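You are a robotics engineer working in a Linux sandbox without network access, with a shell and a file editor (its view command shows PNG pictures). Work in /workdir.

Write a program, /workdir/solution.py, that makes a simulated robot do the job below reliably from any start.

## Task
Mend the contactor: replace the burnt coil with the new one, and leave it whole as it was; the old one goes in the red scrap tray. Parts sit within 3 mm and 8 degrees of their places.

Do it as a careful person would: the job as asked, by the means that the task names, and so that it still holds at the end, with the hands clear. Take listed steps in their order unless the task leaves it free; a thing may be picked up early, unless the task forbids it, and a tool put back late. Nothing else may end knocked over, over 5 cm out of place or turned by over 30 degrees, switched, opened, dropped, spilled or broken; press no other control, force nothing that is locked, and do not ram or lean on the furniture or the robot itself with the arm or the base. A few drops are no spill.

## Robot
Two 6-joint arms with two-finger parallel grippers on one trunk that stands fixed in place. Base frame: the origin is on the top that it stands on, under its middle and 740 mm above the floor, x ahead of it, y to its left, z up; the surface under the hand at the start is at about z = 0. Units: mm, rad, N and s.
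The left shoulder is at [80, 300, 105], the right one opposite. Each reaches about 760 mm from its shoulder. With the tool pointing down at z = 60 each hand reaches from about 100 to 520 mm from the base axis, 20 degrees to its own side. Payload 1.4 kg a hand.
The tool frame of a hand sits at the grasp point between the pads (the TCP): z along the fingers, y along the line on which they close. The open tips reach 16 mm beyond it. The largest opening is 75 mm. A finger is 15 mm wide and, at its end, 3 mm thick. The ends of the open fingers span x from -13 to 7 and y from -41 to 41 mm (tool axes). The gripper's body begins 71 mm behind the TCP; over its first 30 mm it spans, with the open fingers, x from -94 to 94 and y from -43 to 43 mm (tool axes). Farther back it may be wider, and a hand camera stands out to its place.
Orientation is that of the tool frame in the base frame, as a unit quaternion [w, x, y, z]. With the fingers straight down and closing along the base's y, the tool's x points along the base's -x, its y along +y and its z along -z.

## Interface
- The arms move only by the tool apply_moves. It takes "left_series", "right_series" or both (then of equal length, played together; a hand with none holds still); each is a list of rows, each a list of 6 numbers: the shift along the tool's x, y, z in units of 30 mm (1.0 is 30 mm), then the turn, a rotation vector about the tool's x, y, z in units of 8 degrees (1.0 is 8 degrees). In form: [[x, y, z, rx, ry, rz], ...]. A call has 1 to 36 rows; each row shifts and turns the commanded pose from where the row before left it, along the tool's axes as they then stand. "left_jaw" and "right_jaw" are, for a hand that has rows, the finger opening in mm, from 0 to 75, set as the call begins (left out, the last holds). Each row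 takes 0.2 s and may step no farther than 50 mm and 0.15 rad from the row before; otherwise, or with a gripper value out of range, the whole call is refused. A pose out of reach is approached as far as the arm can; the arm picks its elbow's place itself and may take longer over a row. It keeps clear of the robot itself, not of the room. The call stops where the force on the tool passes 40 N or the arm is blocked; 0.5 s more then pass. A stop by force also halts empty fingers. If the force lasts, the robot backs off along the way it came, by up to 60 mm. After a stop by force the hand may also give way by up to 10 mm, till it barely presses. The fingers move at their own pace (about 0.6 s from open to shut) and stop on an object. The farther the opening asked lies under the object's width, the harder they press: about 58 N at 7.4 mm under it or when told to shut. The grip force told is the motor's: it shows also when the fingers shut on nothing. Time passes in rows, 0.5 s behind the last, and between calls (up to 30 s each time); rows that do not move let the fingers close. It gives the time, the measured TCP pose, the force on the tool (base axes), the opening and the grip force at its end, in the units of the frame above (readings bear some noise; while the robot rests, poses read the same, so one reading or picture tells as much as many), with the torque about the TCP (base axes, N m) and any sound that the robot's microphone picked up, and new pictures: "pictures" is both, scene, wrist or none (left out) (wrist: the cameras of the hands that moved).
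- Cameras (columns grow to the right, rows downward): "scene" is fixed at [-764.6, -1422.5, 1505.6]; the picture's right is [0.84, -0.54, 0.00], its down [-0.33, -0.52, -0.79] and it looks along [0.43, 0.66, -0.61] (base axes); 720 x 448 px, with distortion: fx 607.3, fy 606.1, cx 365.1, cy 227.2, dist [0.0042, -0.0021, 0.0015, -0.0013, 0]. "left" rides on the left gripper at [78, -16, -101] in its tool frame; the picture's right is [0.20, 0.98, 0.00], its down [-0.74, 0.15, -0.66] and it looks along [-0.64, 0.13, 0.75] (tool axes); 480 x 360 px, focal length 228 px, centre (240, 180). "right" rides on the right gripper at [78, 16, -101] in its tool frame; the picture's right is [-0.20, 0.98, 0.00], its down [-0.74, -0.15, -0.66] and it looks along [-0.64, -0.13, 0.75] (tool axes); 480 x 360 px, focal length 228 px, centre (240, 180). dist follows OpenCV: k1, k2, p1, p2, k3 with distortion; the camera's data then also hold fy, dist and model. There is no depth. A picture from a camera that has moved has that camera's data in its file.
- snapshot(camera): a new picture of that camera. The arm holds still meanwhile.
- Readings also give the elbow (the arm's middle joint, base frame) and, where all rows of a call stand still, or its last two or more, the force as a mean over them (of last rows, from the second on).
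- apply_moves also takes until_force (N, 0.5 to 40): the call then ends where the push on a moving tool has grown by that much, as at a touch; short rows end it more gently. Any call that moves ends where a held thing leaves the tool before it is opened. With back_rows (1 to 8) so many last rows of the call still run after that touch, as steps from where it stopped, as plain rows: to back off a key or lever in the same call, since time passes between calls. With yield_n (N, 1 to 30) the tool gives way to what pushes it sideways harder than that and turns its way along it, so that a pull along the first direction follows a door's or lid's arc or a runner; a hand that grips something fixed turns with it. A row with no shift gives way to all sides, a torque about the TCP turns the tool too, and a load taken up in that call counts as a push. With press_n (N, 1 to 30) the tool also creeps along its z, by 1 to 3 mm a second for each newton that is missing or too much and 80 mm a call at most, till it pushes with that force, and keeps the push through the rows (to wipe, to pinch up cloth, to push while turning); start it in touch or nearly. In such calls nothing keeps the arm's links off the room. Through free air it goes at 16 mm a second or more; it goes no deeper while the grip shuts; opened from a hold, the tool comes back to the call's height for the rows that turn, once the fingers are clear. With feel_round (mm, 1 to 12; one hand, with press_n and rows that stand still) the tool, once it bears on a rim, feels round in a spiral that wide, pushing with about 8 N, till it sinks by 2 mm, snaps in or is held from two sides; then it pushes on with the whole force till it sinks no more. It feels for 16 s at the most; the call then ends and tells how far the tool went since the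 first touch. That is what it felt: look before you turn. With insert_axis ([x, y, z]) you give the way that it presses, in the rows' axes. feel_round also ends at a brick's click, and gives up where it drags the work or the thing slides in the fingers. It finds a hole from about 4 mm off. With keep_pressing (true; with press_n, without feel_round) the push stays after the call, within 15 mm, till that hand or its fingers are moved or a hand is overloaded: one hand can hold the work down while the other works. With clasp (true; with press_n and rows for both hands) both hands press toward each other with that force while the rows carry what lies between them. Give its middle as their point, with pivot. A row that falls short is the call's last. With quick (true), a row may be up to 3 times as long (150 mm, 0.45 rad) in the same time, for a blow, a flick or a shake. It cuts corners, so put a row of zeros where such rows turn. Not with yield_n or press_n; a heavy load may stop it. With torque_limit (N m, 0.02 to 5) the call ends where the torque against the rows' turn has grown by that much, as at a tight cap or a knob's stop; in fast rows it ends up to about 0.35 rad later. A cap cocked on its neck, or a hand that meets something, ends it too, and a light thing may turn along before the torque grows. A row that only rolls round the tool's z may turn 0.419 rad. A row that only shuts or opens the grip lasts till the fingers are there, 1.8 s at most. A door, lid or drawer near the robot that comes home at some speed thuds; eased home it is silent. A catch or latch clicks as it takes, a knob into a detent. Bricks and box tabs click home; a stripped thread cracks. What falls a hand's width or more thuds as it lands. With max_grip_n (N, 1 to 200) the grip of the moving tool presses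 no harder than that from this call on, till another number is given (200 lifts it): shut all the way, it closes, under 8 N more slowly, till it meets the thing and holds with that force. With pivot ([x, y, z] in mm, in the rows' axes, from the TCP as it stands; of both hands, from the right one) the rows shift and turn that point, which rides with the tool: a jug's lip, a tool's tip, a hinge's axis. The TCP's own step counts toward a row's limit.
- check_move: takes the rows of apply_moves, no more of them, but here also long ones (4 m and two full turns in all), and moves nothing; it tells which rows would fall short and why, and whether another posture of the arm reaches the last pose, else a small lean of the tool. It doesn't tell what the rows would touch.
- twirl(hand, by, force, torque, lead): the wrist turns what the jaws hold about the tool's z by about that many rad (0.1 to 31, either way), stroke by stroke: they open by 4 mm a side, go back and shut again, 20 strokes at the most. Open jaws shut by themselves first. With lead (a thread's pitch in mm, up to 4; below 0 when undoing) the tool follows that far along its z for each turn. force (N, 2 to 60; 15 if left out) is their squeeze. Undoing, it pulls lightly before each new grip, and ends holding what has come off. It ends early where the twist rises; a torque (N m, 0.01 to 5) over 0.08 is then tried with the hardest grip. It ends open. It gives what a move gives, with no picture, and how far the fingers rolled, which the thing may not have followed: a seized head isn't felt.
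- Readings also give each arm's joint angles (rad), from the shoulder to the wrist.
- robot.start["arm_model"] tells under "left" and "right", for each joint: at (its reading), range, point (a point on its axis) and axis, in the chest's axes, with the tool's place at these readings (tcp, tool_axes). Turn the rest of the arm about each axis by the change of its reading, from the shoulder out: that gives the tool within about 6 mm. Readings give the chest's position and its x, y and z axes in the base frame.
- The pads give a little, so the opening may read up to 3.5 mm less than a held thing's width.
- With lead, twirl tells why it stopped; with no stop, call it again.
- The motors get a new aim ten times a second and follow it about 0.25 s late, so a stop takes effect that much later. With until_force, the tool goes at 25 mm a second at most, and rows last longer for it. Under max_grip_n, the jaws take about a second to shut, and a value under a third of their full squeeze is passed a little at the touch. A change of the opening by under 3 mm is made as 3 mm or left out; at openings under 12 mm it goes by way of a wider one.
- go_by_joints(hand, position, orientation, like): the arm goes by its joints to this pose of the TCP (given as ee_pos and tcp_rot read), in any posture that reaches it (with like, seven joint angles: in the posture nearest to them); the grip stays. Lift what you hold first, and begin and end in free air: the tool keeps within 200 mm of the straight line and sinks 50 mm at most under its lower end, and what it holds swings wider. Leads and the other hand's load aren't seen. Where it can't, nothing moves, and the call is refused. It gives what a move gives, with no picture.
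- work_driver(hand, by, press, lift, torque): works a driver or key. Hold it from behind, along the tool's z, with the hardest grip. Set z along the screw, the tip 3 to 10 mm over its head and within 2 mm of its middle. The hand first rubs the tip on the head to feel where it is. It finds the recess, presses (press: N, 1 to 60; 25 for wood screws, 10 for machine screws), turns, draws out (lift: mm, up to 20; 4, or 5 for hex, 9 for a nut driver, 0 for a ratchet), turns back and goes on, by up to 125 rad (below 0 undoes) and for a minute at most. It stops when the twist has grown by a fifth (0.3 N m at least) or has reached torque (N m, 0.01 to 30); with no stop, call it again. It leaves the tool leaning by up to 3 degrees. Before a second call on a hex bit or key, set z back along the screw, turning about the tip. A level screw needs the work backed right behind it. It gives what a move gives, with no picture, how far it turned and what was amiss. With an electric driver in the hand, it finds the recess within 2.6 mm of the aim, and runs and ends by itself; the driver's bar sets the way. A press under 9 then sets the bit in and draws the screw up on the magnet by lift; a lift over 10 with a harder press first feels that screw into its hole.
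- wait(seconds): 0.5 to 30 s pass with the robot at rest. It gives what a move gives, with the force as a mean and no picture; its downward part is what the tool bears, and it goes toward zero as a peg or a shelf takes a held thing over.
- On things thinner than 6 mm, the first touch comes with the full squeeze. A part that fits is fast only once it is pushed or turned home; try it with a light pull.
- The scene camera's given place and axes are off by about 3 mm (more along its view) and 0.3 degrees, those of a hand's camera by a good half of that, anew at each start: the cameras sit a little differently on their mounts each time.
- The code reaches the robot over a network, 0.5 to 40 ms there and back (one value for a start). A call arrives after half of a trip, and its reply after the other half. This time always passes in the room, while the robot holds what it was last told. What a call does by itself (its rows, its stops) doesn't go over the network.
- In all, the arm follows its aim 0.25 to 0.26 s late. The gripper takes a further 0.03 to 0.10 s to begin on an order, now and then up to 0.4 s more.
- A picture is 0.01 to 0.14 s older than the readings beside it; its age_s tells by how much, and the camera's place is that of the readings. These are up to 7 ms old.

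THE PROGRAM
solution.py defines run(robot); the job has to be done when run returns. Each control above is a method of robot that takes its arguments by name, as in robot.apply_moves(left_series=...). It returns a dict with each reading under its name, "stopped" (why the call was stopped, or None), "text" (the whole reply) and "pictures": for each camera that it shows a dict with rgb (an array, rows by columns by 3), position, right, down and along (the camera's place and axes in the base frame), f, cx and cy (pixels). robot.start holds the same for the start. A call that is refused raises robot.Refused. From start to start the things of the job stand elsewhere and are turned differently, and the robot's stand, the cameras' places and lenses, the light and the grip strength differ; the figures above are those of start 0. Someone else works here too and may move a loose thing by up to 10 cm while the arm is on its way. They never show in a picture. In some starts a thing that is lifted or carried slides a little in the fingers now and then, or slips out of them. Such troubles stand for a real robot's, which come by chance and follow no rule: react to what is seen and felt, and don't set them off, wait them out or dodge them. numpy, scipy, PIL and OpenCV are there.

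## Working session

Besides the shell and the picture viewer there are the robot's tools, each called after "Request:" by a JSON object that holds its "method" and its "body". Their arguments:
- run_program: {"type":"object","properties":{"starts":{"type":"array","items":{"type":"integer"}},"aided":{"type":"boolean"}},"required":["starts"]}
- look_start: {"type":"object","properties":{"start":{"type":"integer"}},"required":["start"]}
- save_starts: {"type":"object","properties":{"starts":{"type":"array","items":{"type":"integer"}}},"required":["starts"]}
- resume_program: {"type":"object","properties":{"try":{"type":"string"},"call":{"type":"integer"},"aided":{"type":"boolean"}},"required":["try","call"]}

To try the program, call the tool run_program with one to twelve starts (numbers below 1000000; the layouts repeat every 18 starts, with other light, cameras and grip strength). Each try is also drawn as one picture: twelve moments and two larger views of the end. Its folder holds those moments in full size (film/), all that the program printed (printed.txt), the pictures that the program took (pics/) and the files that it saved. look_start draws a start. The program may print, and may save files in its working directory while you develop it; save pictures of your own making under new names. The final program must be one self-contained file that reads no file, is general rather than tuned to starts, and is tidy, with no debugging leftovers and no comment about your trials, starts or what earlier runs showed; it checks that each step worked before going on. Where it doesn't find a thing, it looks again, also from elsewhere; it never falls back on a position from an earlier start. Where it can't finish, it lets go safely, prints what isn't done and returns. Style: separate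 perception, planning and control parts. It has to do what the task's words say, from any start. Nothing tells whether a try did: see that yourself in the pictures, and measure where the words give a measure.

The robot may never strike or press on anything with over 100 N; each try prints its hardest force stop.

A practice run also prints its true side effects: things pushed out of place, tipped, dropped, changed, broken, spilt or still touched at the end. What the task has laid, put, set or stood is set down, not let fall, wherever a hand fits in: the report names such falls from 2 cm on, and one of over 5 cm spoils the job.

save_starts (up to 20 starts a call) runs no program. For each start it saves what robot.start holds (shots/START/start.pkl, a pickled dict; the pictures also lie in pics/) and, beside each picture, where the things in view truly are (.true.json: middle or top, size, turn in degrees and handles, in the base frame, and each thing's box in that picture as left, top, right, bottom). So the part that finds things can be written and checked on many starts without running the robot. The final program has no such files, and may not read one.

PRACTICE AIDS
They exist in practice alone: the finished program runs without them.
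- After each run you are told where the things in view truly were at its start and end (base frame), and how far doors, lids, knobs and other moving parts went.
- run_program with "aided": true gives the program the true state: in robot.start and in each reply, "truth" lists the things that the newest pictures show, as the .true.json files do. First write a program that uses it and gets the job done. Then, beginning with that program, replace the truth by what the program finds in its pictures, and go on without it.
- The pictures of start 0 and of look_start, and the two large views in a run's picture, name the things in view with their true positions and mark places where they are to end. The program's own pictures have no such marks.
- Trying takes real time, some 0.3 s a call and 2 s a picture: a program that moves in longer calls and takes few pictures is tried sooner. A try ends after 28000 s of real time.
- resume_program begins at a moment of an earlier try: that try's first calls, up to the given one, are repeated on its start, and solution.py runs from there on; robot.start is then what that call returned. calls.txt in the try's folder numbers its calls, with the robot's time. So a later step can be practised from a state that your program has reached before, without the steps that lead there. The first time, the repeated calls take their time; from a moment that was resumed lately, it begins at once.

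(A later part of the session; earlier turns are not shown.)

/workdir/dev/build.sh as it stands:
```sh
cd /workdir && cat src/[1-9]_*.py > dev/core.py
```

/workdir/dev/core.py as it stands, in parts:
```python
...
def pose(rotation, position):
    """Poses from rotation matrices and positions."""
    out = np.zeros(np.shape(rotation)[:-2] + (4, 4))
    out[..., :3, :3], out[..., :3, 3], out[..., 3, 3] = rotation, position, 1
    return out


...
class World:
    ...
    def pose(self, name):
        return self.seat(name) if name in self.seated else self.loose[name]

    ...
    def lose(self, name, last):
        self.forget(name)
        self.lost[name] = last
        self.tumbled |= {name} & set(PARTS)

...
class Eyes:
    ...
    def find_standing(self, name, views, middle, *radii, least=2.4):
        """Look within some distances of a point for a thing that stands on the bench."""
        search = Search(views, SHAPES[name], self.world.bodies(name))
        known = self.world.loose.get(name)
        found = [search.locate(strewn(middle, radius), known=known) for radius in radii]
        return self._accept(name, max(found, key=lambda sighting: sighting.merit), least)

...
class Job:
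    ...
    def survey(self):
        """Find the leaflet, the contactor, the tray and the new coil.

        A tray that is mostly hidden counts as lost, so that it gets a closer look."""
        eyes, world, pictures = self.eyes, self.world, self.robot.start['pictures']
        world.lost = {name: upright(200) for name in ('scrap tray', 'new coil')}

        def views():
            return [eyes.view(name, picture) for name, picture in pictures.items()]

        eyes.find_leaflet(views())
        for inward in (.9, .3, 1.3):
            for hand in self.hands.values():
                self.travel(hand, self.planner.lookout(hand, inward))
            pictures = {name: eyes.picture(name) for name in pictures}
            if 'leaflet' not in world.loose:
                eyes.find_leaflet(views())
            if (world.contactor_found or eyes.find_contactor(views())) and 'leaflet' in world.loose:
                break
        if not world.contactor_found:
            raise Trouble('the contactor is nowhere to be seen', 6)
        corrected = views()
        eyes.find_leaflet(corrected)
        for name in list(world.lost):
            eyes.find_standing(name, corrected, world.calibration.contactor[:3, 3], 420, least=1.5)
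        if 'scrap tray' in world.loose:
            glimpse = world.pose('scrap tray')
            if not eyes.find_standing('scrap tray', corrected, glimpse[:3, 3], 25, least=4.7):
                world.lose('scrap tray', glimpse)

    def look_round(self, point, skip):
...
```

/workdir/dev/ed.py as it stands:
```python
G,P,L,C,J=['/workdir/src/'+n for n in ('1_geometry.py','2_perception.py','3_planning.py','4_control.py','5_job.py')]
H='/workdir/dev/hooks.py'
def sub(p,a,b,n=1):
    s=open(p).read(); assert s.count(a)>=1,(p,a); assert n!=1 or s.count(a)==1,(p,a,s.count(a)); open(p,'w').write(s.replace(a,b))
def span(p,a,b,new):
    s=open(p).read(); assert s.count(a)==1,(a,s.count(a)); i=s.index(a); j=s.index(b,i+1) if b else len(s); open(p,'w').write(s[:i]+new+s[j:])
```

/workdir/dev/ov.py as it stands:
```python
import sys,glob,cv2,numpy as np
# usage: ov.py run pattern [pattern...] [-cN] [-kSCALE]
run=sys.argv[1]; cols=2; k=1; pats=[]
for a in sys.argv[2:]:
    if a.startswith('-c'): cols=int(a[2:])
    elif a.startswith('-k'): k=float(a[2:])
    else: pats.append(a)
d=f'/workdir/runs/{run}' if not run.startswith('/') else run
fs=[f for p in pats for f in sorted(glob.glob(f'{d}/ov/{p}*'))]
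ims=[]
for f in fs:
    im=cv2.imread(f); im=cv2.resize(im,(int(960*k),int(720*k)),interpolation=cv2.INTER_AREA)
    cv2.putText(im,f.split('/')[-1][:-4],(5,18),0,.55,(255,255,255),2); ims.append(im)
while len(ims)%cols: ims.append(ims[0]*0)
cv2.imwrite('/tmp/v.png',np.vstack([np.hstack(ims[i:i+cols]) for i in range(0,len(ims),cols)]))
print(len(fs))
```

```bash
cd /workdir; grep -n "STOP" runs/036_start119/log.txt | cut -c1-300; n=$(grep -n "STOP" runs/036_start119/log.txt | tail -1 | cut -d: -f1); sed -n "$((n-30)),$((n+25))p" runs/036_start119/log.txt | cut -c1-250
```

```text
118:[ 47 t 109.4]          move right 30r d=[-324.95  -73.14  158.56]  -> [ 388.2 -473.6   94. ] F[0.  0.4 1.8] w48.0 g0.0  STOP stopped in row 30 (right hand): the held thing left the tool; the commanded pose is now the measured one 
482:[173 t 345.9]        move right 4r d=[-0.  0. -0.] {'right_jaw': 10.0} -> [235.2 -72.4  29.4] F[-0.1 -0.3 -0.2] w19.6 g48.6  STOP stopped in row 1 (right hand): the force on the tool passed its limit at 40 N (the readings are from after the stop); the commanded pose is now the measured one 
[163 t 330.3]          locate armature standing r159 merit 3.5 score 1.18 q 0.50 n 99 [231.97 -86.24   1.91] yaw -142.2 tilt 0.1 up [ 0. -0.  1.] ERR [0.1 0.7 1. ] yaw -0.2 0.5s
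[163 t 330.3]        > choose armature contactor
[163 t 330.3]          transfers ['armature', 'contactor'] 5 plans 0.2s
[163 t 330.3]            plan cost 7.0 right w20 grip-tilt 5 contactor target [ 187.04 -203.23   55.5 ] yaw -0.9 tilt 0.0
[163 t 330.3]            plan cost 7.2 right w20 grip-tilt 10 contactor target [ 187.04 -203.23   55.5 ] yaw -0.9 tilt 0.0
[163 t 330.3]          > feasible right
[163 t 330.3]            > park
[163 t 330.3]              > travel left
[164 t 330.3]        > travel right
[165 t 334.5]          move right 7r d=[-44.9  -73.99   6.44]  -> [235.8 -70.6  63. ] F[-0.6 -1.2 -0.1] w38.0 g0.1   
[165 t 334.5]        > look_at armature right
[166 t 334.5]          snapshot right
[166 t 334.5]          view right anchored=True q=0.64 n=278 innov [-0.06  1.77 -0.48] [-2.08  1.27  6.09] True mah 39/151 q0=0.77 C=[ 187.24 -203.06    0.  ] yaw -0.9 tilt 0.0
[166 t 334.5]          locate armature standing r25 merit 5.9 score 2.28 q 0.74 n 132 [231.36 -87.95   0.53] yaw -141.2 tilt 0.2 up [-0.  0.  1.] ERR [-0.8 -1.2 -0.4] yaw 0.7 0.7s
[166 t 334.5]          locate armature standing r159 merit 5.9 score 2.28 q 0.74 n 132 [231.37 -87.94   0.51] yaw -141.2 tilt 0.2 up [-0.  0.  1.] ERR [-0.8 -1.2 -0.4] yaw 0.7 0.7s
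[166 t 334.5]        > feasible right
[166 t 334.5]          > park
[166 t 334.5]            > travel left
[167 t 334.5]      > go 3
[167 t 334.5]      > feel_down
[168 t 338.7]        move right 6r d=[ 2.63 -0.86 12.88]  -> [236.8 -70.7  50.8] F[-0.3 -0.2  0.9] w38.0 g0.1   
[169 t 340.5]        move right 6r d=[ 2.05 -1.   11.77]  -> [237.2 -70.5  39.2] F[-0.5 -0.5  1.4] w38.0 g0.1   
[170 t 342.2]        move right 6r d=[ 3.44 -1.18 12.47]  -> [236.6 -72.6  26. ] F[-0.5  0.7  0.8] w38.0 g0.0   
[171 t 342.2]      snapshot right
[171 t 342.2]      view right anchored=True q=0.70 n=317 innov [-0.29  0.22 -0.06] [-2.86  0.3   1.59] True mah 13/130 q0=0.73 C=[ 187.22 -203.05    0.  ] yaw -0.9 tilt 0.0
[171 t 342.2]      refine armature q 0.72 n 128 rel [ 0.61 -1.06  1.5 ] [-0.05  0.04 -0.31] ERR [ 0.4 -1.6  1.1] yaw 0.4
[171 t 342.2]      > go 1.6
[171 t 342.2]        > nudge
[172 t 345.0]          move right 5r d=[-0.39  2.34 -9.25]  -> [235.3 -73.5  27.3] F[0.6 0.2 0.6] w38.0 g0.0   
[172 t 345.0]      > grasp armature
[173 t 345.9]        move right 4r d=[-0.  0. -0.] {'right_jaw': 10.0} -> [235.2 -72.4  29.4] F[-0.1 -0.3 -0.2] w19.6 g48.6  STOP stopped in row 1 (right hand): the force on the tool passed its limit at 40 N (the readings are from after the stop); th
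[173 t 345.9]      > rise 30 200
[173 t 345.9]        > go 6 14
[174 t 347.6]          move right 6r d=[ -7.01   3.2  -33.92]  -> [233.9 -72.8  56.2] F[ 0.9  0.6 -3.1] w19.4 g48.9   
[175 t 347.6]      snapshot right
[175 t 347.6]      view right anchored=True q=0.70 n=295 innov [-0.56  1.24 -0.07] [1.09 1.16 3.19] True mah 19/154 q0=0.77 C=[ 187.23 -202.88    0.  ] yaw -0.9 tilt 0.0
[175 t 347.6]      held armature True q 0.70 n 99 change [ 0.3  -0.61 -0.04] [0.86 0.73 0.57] rel [ 41.23 113.64  27.92] [-0.84  0.4  39.47] ERR [-0.8 -2.2  0. ] yaw 0.5
[175 t 347.6]      > rise 2.5103801893927695
[175 t 347.6]        > go 6 14
[175 t 347.6]    > fit_in right
[175 t 347.6]      > carry right
[175 t 347.6]        > travel right
[176 t 353.6]          move right 15r d=[ 55.62 -99.84 -74.96]  -> [ 194.6 -188.8  112.3] F[ 0.3  1.1 -0.9] w19.4 g48.7   
[176 t 353.6]      > line_up 26 2.5 right
[177 t 353.6]        snapshot right
[177 t 353.6]        view right anchored=True q=0.79 n=404 innov [-0.55 -0.43  0.05] [ 3.31 -1.69 -2.29] True mah 21/171 q0=0.80 C=[ 187.3 -203.3    0. ] yaw -0.9 tilt 0.0
[177 t 353.6]        held armature True q 0.69 n 100 change [0.13 0.18 0.11] [-0.17 -0.41 -0.71] rel [-2.91  1.72 85.97] [-0.02  0.57  0.51] ERR [-1.8  0.7  1.1] yaw 0.5
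[177 t 353.6]        > nudge
[178 t 356.5]          move right 5r d=[-8.07  0.47  3.26]  -> [ 197.6 -190.6  109.3] F[-0.6  0.6 -1.9] w19.4 g48.8   
[179 t 356.5]        snapshot right
[179 t 356.5]        view right anchored=True q=0.78 n=410 innov [-0.27 -0.01  0.03] [ 0.23 -0.74 -0.72] True mah 5/170 q0=0.79 C=[ 187.31 -203.31    0.  ] yaw -0.9 tilt 0.0
[179 t 356.5]        held armature True q 0.65 n 101 change [-0.02  0.27  0.04] [-0.14  0.04 -0.05] rel [-0.57  0.52 83.43] [-0.35  1.28  0.27] ERR [-2.3  0.6  0.5] yaw 0.3
[179 t 356.5]      > sink 10 right
[179 t 356.5]        > feel_down
[180 t 358.7]          move right 6r d=[ 3.75 -1.56 10.12]  -> [ 198.3 -190.3  100.2] F[ 0.4  0.1 -0.9] w19.4 g49.1   
[181 t 360.2]          move right 5r d=[ 0.83 -1.54  7.96]  -> [ 197.8 -192.    92.2] F[ 1.2  1.1 -0.5] w19.4 g48.7   
```

```bash
cd /workdir; n=$(grep -n "TROUBLE" runs/036_start149/log.txt | head -1 | cut -d: -f1); sed -n "$((n-14)),$((n+40))p" runs/036_start149/log.txt | cut -c1-250; cd dev; python ov.py 036_start149 109_loc 005_loc_scrap -k0.9
```

```text
[106 t 200.7]        > go 6 14
[106 t 200.7]    > put_down scrap tray right
[106 t 200.7]      > carry right
[106 t 200.7]        > travel right
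[107 t 207.7]          move right 23r d=[ -27.57 -274.27   16.85]  -> [ 331.3 -422.3   88.5] F[ 0.7  1.2 -0.3] w45.1 g50.3   
[108 t 207.7]      snapshot right
[108 t 207.7]      view right anchored=False q=0.00 n=0 innov [0. 0. 0.] [0. 0. 0.] None C=[ 308.45 -154.11    0.  ] yaw 0.6 tilt 0.0
[108 t 207.7]      held burnt coil True q 0.50 n 200 change [ 0.06  0.15 -0.06] [ 0.27  0.16 -0.25] rel [  24.67 -277.73   64.5 ] [ 0.75  0.43 -0.46] ERR [-5.2 -2.9 -1.4] yaw -0.5
[108 t 207.7]      > check_tray right
[108 t 207.7]        > look_at scrap tray right
[109 t 207.7]          snapshot scene
[109 t 207.7]          view scene anchored=True q=0.65 n=300 innov [-0.38 -0.1  -0.54] [-0.32  0.44  0.87] True mah 1/106 q0=0.67 C=[ 308.75 -154.42    0.  ] yaw 0.4 tilt 0.0
[109 t 207.7]          locate scrap tray standing r25 merit 6.5 score 2.51 q 0.79 n 160 [ 326.74 -427.03   -3.59] yaw 0.5 tilt 0.9 up [-0.02  0.    1.  ] ERR [-3.7 -2.8 -3.6] yaw 0.0 1.2s
[109 t 207.7]          locate scrap tray standing r159 merit 6.6 score 2.74 q 0.79 n 200 [ 299.51 -427.23   -3.21] yaw -179.5 tilt 0.9 up [ 0.01 -0.    1.  ] ERR [-30.9  -2.8  -3.2] yaw 0.1 1.3s
[109 t 207.7]        TROUBLE Trouble('the scrap tray has been moved')
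[109 t 207.7]  > recover
[109 t 207.7]    > back_off left
[110 t 215.7]      move left 4r d=[ 1.23 -0.84 -2.48]  -> [206.8 398.5 179.7] F[ 0.2 -0.2 -0.2] w74.9 g0.0   
[110 t 215.7]      > rise -22.2872734403376
[110 t 215.7]    > back_off right
[111 t 217.2]      move right 5r d=[-2.96  0.33 -5.21]  -> [ 331.1 -423.    88.5] F[ 0.5 -0.3 -1.7] w45.1 g50.5   
[111 t 217.2]      > rise 0.8458322594028829 25
[111 t 217.2]        > go 3 8
[111 t 217.2]  > unload right
[112 t 217.2]    snapshot right
[112 t 217.2]    view right anchored=False q=0.00 n=0 innov [0. 0. 0.] [0. 0. 0.] None C=[ 308.75 -154.42    0.  ] yaw 0.4 tilt 0.0
[112 t 217.2]    held burnt coil True q 0.49 n 200 change [0.03 0.01 0.  ] [-0.09 -0.11  0.13] rel [  24.72 -278.25   64.66] [ 0.64  0.39 -0.48] ERR [-5.2 -3.4 -1.3] yaw -0.5
[112 t 217.2]    unloadings [] 3 plans 2.8s
[112 t 217.2]      plan cost 3.5 right w45 grip-tilt 15 scrap tray target [ 299.56 -427.24   -0.19] yaw -89.5 tilt 0.9
[112 t 217.2]      plan cost 8.7 right w45 grip-tilt 15 bench target [338.75 115.58   0.02] yaw 60.0 tilt 0.0
[112 t 217.2]    > feasible right
[112 t 217.2]      > park
[112 t 217.2]        > travel left
[113 t 217.2]    > put_down scrap tray right
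[113 t 217.2]      > carry right
[113 t 217.2]        > travel right
[114 t 227.4]          move right 18r d=[28.97 -5.63 -6.28]  -> [ 295.8 -417.8   88.9] F[ 2.2  0.8 -0.9] w45.1 g50.1   
[115 t 227.4]      snapshot right
[115 t 227.4]      view right anchored=False q=0.00 n=0 innov [0. 0. 0.] [0. 0. 0.] None C=[ 308.75 -154.42    0.  ] yaw 0.4 tilt 0.0
[115 t 227.4]      held burnt coil True q 0.48 n 200 change [-0.02  0.07 -0.03] [-0.33 -0.15 -0.15] rel [ -13.16 -272.14   64.91] [ -0.45   1.03 -89.57] ERR [-6.9 -2.2 -1. ] yaw -0.6
[115 t 227.4]      > check_tray right
[115 t 227.4]        > look_at scrap tray right
[116 t 227.4]          snapshot scene
[116 t 227.4]          view scene anchored=True q=0.67 n=299 innov [-0.19 -0.02 -0.21] [-0.25  0.41  0.75] True mah 0/106 q0=0.67 C=[ 308.8  -154.45    0.  ] yaw 0.4 tilt 0.0
[116 t 227.4]          locate scrap tray standing r25 merit 6.3 score 2.41 q 0.75 n 210 [ 322.78 -426.35   -2.58] yaw 0.4 tilt 0.5 up [-0.01 -0.    1.  ] ERR [-7.6 -1.9 -2.6] yaw 0.1 1.3s
[116 t 227.4]          locate scrap tray standing r159 merit 6.4 score 2.43 q 0.75 n 210 [ 322.78 -426.36   -2.58] yaw 0.4 tilt 0.5 up [-0.01 -0.    1.  ] ERR [-7.6 -1.9 -2.6] yaw 0.1 1.3s
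[116 t 227.4]      > go 4
[117 t 234.9]        move right 6r d=[-0.15 30.17 -0.37]  -> [ 320.3 -418.5   88.2] F[-1.4  0.4 -2. ] w45.1 g50.2   
[117 t 234.9]      > set_down
[117 t 234.9]        > feel_down
[118 t 237.0]          move right 8r d=[ 6.05 -2.15 20.33]  -> [ 320.5 -418.3   72.5] F[ 0.7 -0.3 -1.9] w45.1 g49.5   
[119 t 238.9]          move right 7r d=[ 4.12  0.28 15.15]  -> [ 320.4 -418.4   56.4] F[-0.1 -0.4 -0.8] w45.1 g49.9   
[120 t 240.8]          move right 7r d=[ 4.47  0.14 15.02]  -> [ 320.5 -417.9   41.1] F[ 0.8 -1.  -0.8] w45.1 g50.4   
[121 t 242.6]          move right 6r d=[ 3.37 -0.3  12.9 ]  -> [ 320.6 -417.9   28. ] F[-0.1 -0.5 -0.4] w45.1 g50.2   
[122 t 243.9]        move right 4r d=[0.92 0.09 3.89]  -> [ 319.7 -417.1   26. ] F[0.4 0.3 1.7] w45.1 g49.7   
4
```

View /tmp/v.png

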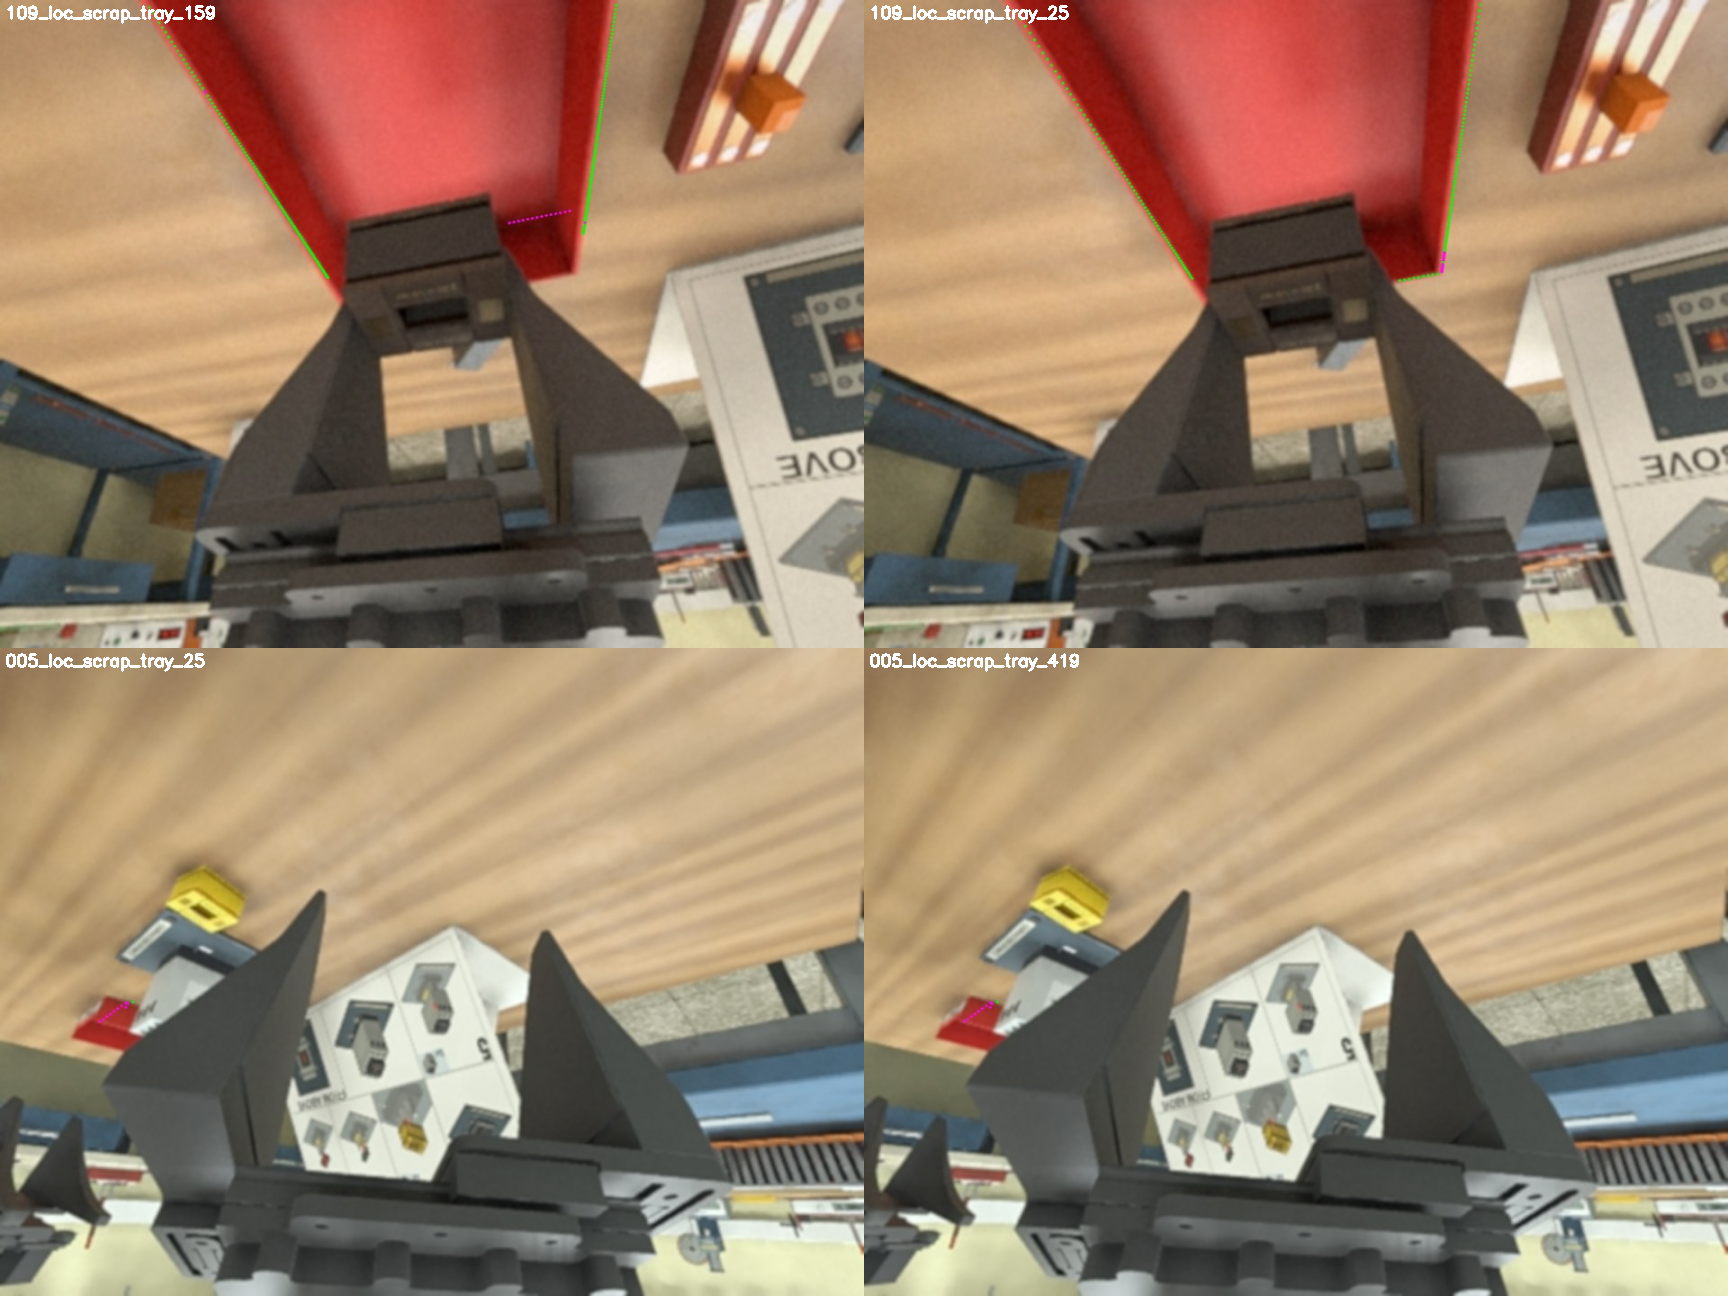

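```bash
cd /workdir/dev; export OMP_NUM_THREADS=1 OPENBLAS_NUM_THREADS=1; cat > t.py <<'E'
from ed import *
sub(J,"""        A tray that is mostly hidden counts as lost, so that it gets a closer look.""",
"""        The tray may be half hidden from here, so it is left to be looked for from nearer by.""")
sub(J,"""            glimpse = world.pose('scrap tray')
            if not eyes.find_standing('scrap tray', corrected, glimpse[:3, 3], 25, least=4.7):
                world.lose('scrap tray', glimpse)
""","""            world.lose('scrap tray', world.pose('scrap tray'))
""")
E
python t.py && sh build.sh && python unused.py && awk 'length>100' core.py; diff core.py core_034.py; cp core.py core_037.py
```

```text
def run
520,522d519
<     def within_limits(self, joints, room):
<         return joints.clip(self.limits[:, 0] + room, self.limits[:, 1] - room)
< 
1518c1515
<         vias = np.r_[best[None], arm.within_limits(shaken, .06)]
---
>         vias = np.r_[best[None], shaken.clip(*(arm.limits + (.06, -.06)).T)]
1999c1996
<         commands = self.arm.within_limits(path[1:] + self.sag + leads[1:] * self.friction, .005)
---
>         commands = path[1:] + self.sag + leads[1:] * self.friction
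2211,2213c2208
<         """Find the leaflet, the contactor, the tray and the new coil.
< 
<         The tray may be half hidden from here, so it is left to be looked for from nearer by."""
---
>         """Find the leaflet, the contactor, the tray and the new coil."""
2235,2236d2229
<         if 'scrap tray' in world.loose:
<             world.lose('scrap tray', world.pose('scrap tray'))
```

Request:
{"method": "run_program", "body": {"starts": [149,148,147,150,153,154,156,157,158,160,161,162], "aided": true}}

```text
start 149: the program ran to its end; ended at 448 s after 253 calls; force stops 0; side effects: none; picture: runs/037_start149/film.png
truly, at the start (base frame, mm): new coil middle [231.0, -16.0, 15.0], turned 168.0 degrees; contact carrier middle [300.0, -150.0, 91.0], turned -90.0 degrees; contactor cover middle [300.0, -150.0, 70.0], turned -90.0 degrees; red scrap tray top [320.0, -420.0, 3.0], turned -90.0 degrees; red scrap tray middle [320.0, -420.0, 20.0], turned -90.0 degrees; contactor leaflet middle [529.0, -67.0, 133.0], turned -84.0 degrees; parts box middle [620.0, -620.0, 25.0], turned -96.0 degrees
truly, at the end (base frame, mm): new coil middle [301.0, -150.0, 46.0], turned 90.0 degrees; contact carrier middle [300.0, -149.0, 91.0], turned -90.0 degrees; contactor cover middle [300.0, -150.0, 70.0], turned -90.0 degrees; burnt coil middle [319.0, -421.0, 18.0], turned -179.0 degrees; red scrap tray top [320.0, -420.0, 3.0], turned -90.0 degrees; red scrap tray middle [320.0, -420.0, 20.0], turned -90.0 degrees
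Done: the contactor is whole with its new coil, the burnt one is in the scrap tray.
calls 253 time 448 cpu 99

start 148: the program ran to its end; ended at 613 s after 322 calls; force stops 0; side effects: none; picture: runs/037_start148/film.png
truly, at the start (base frame, mm): new coil middle [272.0, 71.0, 15.0], turned 152.0 degrees; contactor cover middle [250.0, -100.0, 70.0], turned -90.0 degrees; red scrap tray top [270.0, -370.0, 3.0], turned -90.0 degrees; red scrap tray middle [270.0, -370.0, 20.0], turned -90.0 degrees; contactor leaflet middle [497.0, -126.0, 133.0], turned -89.0 degrees; parts box middle [570.0, -570.0, 25.0], turned -96.0 degrees
truly, at the end (base frame, mm): contact carrier middle [250.0, -100.0, 91.0], turned -90.0 degrees; contactor cover middle [250.0, -100.0, 70.0], turned -90.0 degrees; burnt coil middle [269.0, -371.0, 18.0], turned 180.0 degrees; red scrap tray top [270.0, -370.0, 3.0], turned -90.0 degrees; red scrap tray middle [270.0, -370.0, 20.0], turned -90.0 degrees; contactor leaflet middle [497.0, -126.0, 133.0], turned -89.0 degrees; parts box middle [570.0, -570.0, 25.0], turned -96.0 degrees
Trouble: the contact carrier does not show where it should.
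Done: the contactor is whole with its new coil, the burnt one is in the scrap tray.
calls 322 time 613 cpu 178

start 147: the program ran to its end; ended at 662 s after 358 calls; force stops 0; side effects: none; picture: runs/037_start147/film.png
truly, at the start (base frame, mm): new coil middle [231.0, 180.0, 15.0], turned -43.0 degrees; contact carrier middle [300.0, 50.0, 91.0], turned -90.0 degrees; contactor cover middle [300.0, 50.0, 70.0], turned -90.0 degrees; red scrap tray top [320.0, -220.0, 3.0], turned -90.0 degrees; red scrap tray middle [320.0, -220.0, 20.0], turned -90.0 degrees; parts box middle [620.0, -420.0, 25.0], turned -96.0 degrees; contactor leaflet middle [535.0, -32.0, 133.0], turned -86.0 degrees
truly, at the end (base frame, mm): contact carrier middle [300.0, 50.0, 91.0], turned -90.0 degrees; contactor cover middle [300.0, 50.0, 70.0], turned -90.0 degrees; burnt coil middle [322.0, -221.0, 18.0], turned -1.0 degrees; red scrap tray top [320.0, -220.0, 3.0], turned -90.0 degrees; red scrap tray middle [320.0, -220.0, 20.0], turned -90.0 degrees; parts box middle [620.0, -420.0, 25.0], turned -96.0 degrees
Trouble: the new coil slipped out of the fingers.
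Done: the contactor is whole with its new coil, the burnt one is in the scrap tray.
calls 358 time 662 cpu 158

start 150: the program ran to its end; ended at 497 s after 273 calls; force stops 0; side effects: none; picture: runs/037_start150/film.png
truly, at the start (base frame, mm): new coil middle [230.0, 217.0, 15.0], turned -135.0 degrees; contact carrier middle [300.0, 50.0, 91.0], turned -90.0 degrees; contactor cover middle [300.0, 50.0, 70.0], turned -90.0 degrees; red scrap tray top [320.0, -220.0, 3.0], turned -90.0 degrees; red scrap tray middle [320.0, -220.0, 20.0], turned -90.0 degrees; parts box middle [620.0, -420.0, 25.0], turned -96.0 degrees; contactor leaflet middle [543.0, 8.0, 133.0], turned -84.0 degrees
truly, at the end (base frame, mm): contact carrier middle [301.0, 50.0, 91.0], turned -90.0 degrees; contactor cover middle [300.0, 50.0, 70.0], turned -90.0 degrees; burnt coil middle [320.0, -220.0, 18.0], turned 0.0 degrees; red scrap tray top [320.0, -220.0, 3.0], turned -90.0 degrees; red scrap tray middle [320.0, -220.0, 20.0], turned -90.0 degrees; parts box middle [620.0, -420.0, 25.0], turned -96.0 degrees
Done: the contactor is whole with its new coil, the burnt one is in the scrap tray.
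calls 273 time 497 cpu 110

start 153: the program ran to its end; ended at 493 s after 275 calls; force stops 0; side effects: none; picture: runs/037_start153/film.png
truly, at the start (base frame, mm): new coil middle [295.0, 204.0, 15.0], turned -98.0 degrees; contact carrier middle [300.0, 50.0, 91.0], turned -90.0 degrees; contactor cover middle [300.0, 50.0, 70.0], turned -90.0 degrees; red scrap tray middle [320.0, -220.0, 20.0], turned -90.0 degrees; contactor leaflet middle [543.0, 134.0, 133.0], turned -97.0 degrees; parts box middle [620.0, -420.0, 25.0], turned -96.0 degrees
truly, at the end (base frame, mm): contact carrier middle [301.0, 50.0, 91.0], turned -90.0 degrees; contactor cover middle [300.0, 50.0, 70.0], turned -90.0 degrees; burnt coil middle [320.0, -222.0, 18.0], turned -1.0 degrees; red scrap tray top [320.0, -220.0, 3.0], turned -90.0 degrees; red scrap tray middle [320.0, -220.0, 20.0], turned -90.0 degrees; contactor leaflet middle [543.0, 134.0, 133.0], turned -97.0 degrees; parts box middle [620.0, -420.0, 25.0], turned -96.0 degrees
Done: the contactor is whole with its new coil, the burnt one is in the scrap tray.
calls 275 time 493 cpu 107

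start 154: the program ran to its end; ended at 791 s after 467 calls; force stops 0; side effects: none; picture: runs/037_start154/film.png
truly, at the start (base frame, mm): new coil middle [280.0, 196.0, 15.0], turned 151.0 degrees; contact carrier middle [300.0, 50.0, 91.0], turned -90.0 degrees; contactor cover middle [300.0, 50.0, 70.0], turned -90.0 degrees; red scrap tray middle [320.0, -220.0, 20.0], turned -90.0 degrees; contactor leaflet middle [557.0, 70.0, 133.0], turned -94.0 degrees; parts box middle [620.0, -420.0, 25.0], turned -96.0 degrees
truly, at the end (base frame, mm): contact carrier middle [301.0, 50.0, 91.0], turned -90.0 degrees; contactor cover middle [300.0, 50.0, 70.0], turned -90.0 degrees; burnt coil middle [316.0, -222.0, 18.0], turned -1.0 degrees; red scrap tray top [320.0, -220.0, 3.0], turned -90.0 degrees; red scrap tray middle [320.0, -220.0, 20.0], turned -90.0 degrees
Trouble: the new coil does not go into its seat.
Done: the contactor is whole with its new coil, the burnt one is in the scrap tray.
calls 467 time 790 cpu 188

start 156: the program ran to its end; ended at 482 s after 264 calls; force stops 0; side effects: none; picture: runs/037_start156/film.png
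truly, at the start (base frame, mm): new coil middle [173.0, 59.0, 15.0], turned 49.0 degrees; contact carrier middle [200.0, -100.0, 91.0], turned -90.0 degrees; contactor cover middle [200.0, -100.0, 70.0], turned -90.0 degrees; red scrap tray top [220.0, -370.0, 3.0], turned -90.0 degrees; red scrap tray middle [220.0, -370.0, 20.0], turned -90.0 degrees; contactor leaflet middle [419.0, -66.0, 133.0], turned -98.0 degrees; parts box middle [520.0, -570.0, 25.0], turned -96.0 degrees; duct cover middle [820.0, 250.0, 123.0], turned 90.0 degrees
truly, at the end (base frame, mm): new coil middle [201.0, -101.0, 46.0], turned -90.0 degrees; contactor cover middle [200.0, -100.0, 70.0], turned -90.0 degrees; burnt coil middle [219.0, -370.0, 18.0], turned -179.0 degrees; red scrap tray top [220.0, -370.0, 3.0], turned -90.0 degrees; red scrap tray middle [220.0, -370.0, 20.0], turned -90.0 degrees; parts box middle [520.0, -570.0, 25.0], turned -96.0 degrees; contactor leaflet middle [419.0, -66.0, 133.0], turned -98.0 degrees
Done: the contactor is whole with its new coil, the burnt one is in the scrap tray.
calls 264 time 482 cpu 106

start 157: the program ran to its end; ended at 493 s after 285 calls; force stops 0; side effects: none; picture: runs/037_start157/film.png
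truly, at the start (base frame, mm): new coil middle [333.0, 207.0, 15.0], turned -149.0 degrees; contact carrier middle [300.0, 50.0, 91.0], turned -90.0 degrees; contactor cover middle [300.0, 50.0, 70.0], turned -90.0 degrees; red scrap tray middle [320.0, -220.0, 20.0], turned -90.0 degrees; contactor leaflet middle [540.0, 126.0, 133.0], turned -100.0 degrees; parts box middle [620.0, -420.0, 25.0], turned -96.0 degrees
truly, at the end (base frame, mm): contact carrier middle [301.0, 49.0, 91.0], turned -90.0 degrees; contactor cover middle [300.0, 50.0, 70.0], turned -91.0 degrees; burnt coil middle [319.0, -219.0, 18.0], turned -1.0 degrees; red scrap tray top [320.0, -220.0, 3.0], turned -90.0 degrees; red scrap tray middle [320.0, -220.0, 20.0], turned -90.0 degrees; contactor leaflet middle [540.0, 126.0, 133.0], turned -100.0 degrees
Done: the contactor is whole with its new coil, the burnt one is in the scrap tray.
calls 285 time 493 cpu 105

start 158: the program ran to its end; ended at 502 s after 288 calls; force stops 0; side effects: none; picture: runs/037_start158/film.png
truly, at the start (base frame, mm): new coil middle [55.0, -72.0, 15.0], turned 133.0 degrees; contactor cover middle [283.0, -71.0, 70.0], turned -45.0 degrees; red scrap tray top [488.0, -247.0, 3.0], turned -45.0 degrees; red scrap tray middle [488.0, -247.0, 20.0], turned -45.0 degrees; spray bottle middle [587.0, 375.0, 255.0], turned 135.0 degrees; contactor leaflet middle [468.0, 84.0, 133.0], turned -44.0 degrees; spray bottle trigger middle [613.0, 349.0, 345.0], turned to -0.0 degrees (shut 0.0, open 20.0); duct cover middle [474.0, 615.0, 123.0], turned 135.0 degrees; insulated screwdriver middle [799.0, 332.0, 133.0], turned 147.0 degrees
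truly, at the end (base frame, mm): new coil middle [283.0, -70.0, 46.0], turned -44.0 degrees; contactor cover middle [283.0, -71.0, 70.0], turned -45.0 degrees; burnt coil middle [493.0, -249.0, 18.0], turned -134.0 degrees; red scrap tray top [488.0, -248.0, 3.0], turned -45.0 degrees; duct cover middle [474.0, 615.0, 123.0], turned 135.0 degrees; red scrap tray middle [488.0, -248.0, 20.0], turned -45.0 degrees; spray bottle middle [587.0, 375.0, 255.0], turned 135.0 degrees; sponge middle [226.0, 792.0, 136.0]; contactor leaflet middle [468.0, 84.0, 133.0], turned -44.0 degrees; spray bottle trigger middle [613.0, 349.0, 345.0], turned to -0.0 degrees (shut 0.0, open 20.0)
truly, parts that move: spray bottle trigger turns from 0 (shut) to 20 (open) degrees: -0 at the start, -0 to -0 on the way, -0 at the end
Done: the contactor is whole with its new coil, the burnt one is in the scrap tray.
calls 288 time 502 cpu 114

start 160: the program ran to its end; ended at 505 s after 285 calls; force stops 0; side effects: none; picture: runs/037_start160/film.png
truly, at the start (base frame, mm): new coil middle [161.0, 55.0, 15.0], turned -120.0 degrees; contactor cover middle [200.0, -100.0, 70.0], turned -90.0 degrees; red scrap tray top [220.0, -370.0, 3.0], turned -90.0 degrees; red scrap tray middle [220.0, -370.0, 20.0], turned -90.0 degrees; contactor leaflet middle [461.0, -54.0, 133.0], turned -93.0 degrees; parts box middle [520.0, -570.0, 25.0], turned -96.0 degrees; duct cover middle [820.0, 250.0, 123.0], turned 90.0 degrees
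truly, at the end (base frame, mm): new coil middle [200.0, -100.0, 46.0], turned 90.0 degrees; steel armature middle [200.0, -100.0, 67.0], turned -90.0 degrees; contact carrier middle [200.0, -100.0, 91.0], turned -90.0 degrees; contactor cover middle [200.0, -100.0, 70.0], turned -90.0 degrees; burnt coil middle [242.0, -372.0, 18.0], turned -90.0 degrees; red scrap tray top [220.0, -370.0, 3.0], turned -90.0 degrees; red scrap tray middle [220.0, -370.0, 20.0], turned -90.0 degrees; parts box middle [520.0, -570.0, 25.0], turned -96.0 degrees; contactor leaflet middle [461.0, -54.0, 133.0], turned -93.0 degrees; board cover middle [185.0, 820.0, 33.0], turned -90.0 degrees
Done: the contactor is whole with its new coil, the burnt one is in the scrap tray.
calls 285 time 505 cpu 114

start 161: the program ran to its end; ended at 463 s after 264 calls; force stops 0; side effects: none; picture: runs/037_start161/film.png
truly, at the start (base frame, mm): new coil middle [109.0, 67.0, 15.0], turned 179.0 degrees; contact carrier middle [212.0, -71.0, 91.0], turned -45.0 degrees; contactor cover middle [212.0, -71.0, 70.0], turned -45.0 degrees; red scrap tray top [417.0, -247.0, 3.0], turned -45.0 degrees; red scrap tray middle [417.0, -247.0, 20.0], turned -45.0 degrees; spray bottle middle [516.0, 375.0, 255.0], turned 135.0 degrees; contactor leaflet middle [448.0, 49.0, 133.0], turned -46.0 degrees; duct cover middle [403.0, 615.0, 123.0], turned 135.0 degrees; parts box middle [771.0, -177.0, 25.0], turned -51.0 degrees
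truly, at the end (base frame, mm): new coil middle [213.0, -71.0, 46.0], turned 135.0 degrees; contact carrier middle [213.0, -70.0, 91.0], turned -45.0 degrees; contactor cover middle [212.0, -71.0, 70.0], turned -45.0 degrees; burnt coil middle [418.0, -250.0, 18.0], turned -136.0 degrees; red scrap tray top [417.0, -247.0, 3.0], turned -45.0 degrees; duct cover middle [403.0, 615.0, 123.0], turned 135.0 degrees; red scrap tray middle [417.0, -247.0, 20.0], turned -45.0 degrees; spray bottle middle [516.0, 375.0, 255.0], turned 135.0 degrees; contactor leaflet middle [448.0, 49.0, 133.0], turned -46.0 degrees
Done: the contactor is whole with its new coil, the burnt one is in the scrap tray.
calls 264 time 464 cpu 103

start 162: the program ran to its end; ended at 493 s after 287 calls; force stops 0; side effects: none; picture: runs/037_start162/film.png
truly, at the start (base frame, mm): new coil middle [80.0, 145.0, 15.0], turned 36.0 degrees; contact carrier middle [300.0, 50.0, 91.0], turned -90.0 degrees; contactor cover middle [300.0, 50.0, 70.0], turned -90.0 degrees; red scrap tray top [320.0, -220.0, 3.0], turned -90.0 degrees; red scrap tray middle [320.0, -220.0, 20.0], turned -90.0 degrees; contactor leaflet middle [512.0, -45.0, 133.0], turned -89.0 degrees; parts box middle [620.0, -420.0, 25.0], turned -96.0 degrees
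truly, at the end (base frame, mm): contact carrier middle [300.0, 50.0, 91.0], turned -90.0 degrees; contactor cover middle [300.0, 50.0, 70.0], turned -90.0 degrees; burnt coil middle [320.0, -221.0, 18.0], turned 0.0 degrees; red scrap tray top [320.0, -220.0, 3.0], turned -90.0 degrees; red scrap tray middle [320.0, -220.0, 20.0], turned -90.0 degrees
Done: the contactor is whole with its new coil, the burnt one is in the scrap tray.
calls 287 time 493 cpu 114
```

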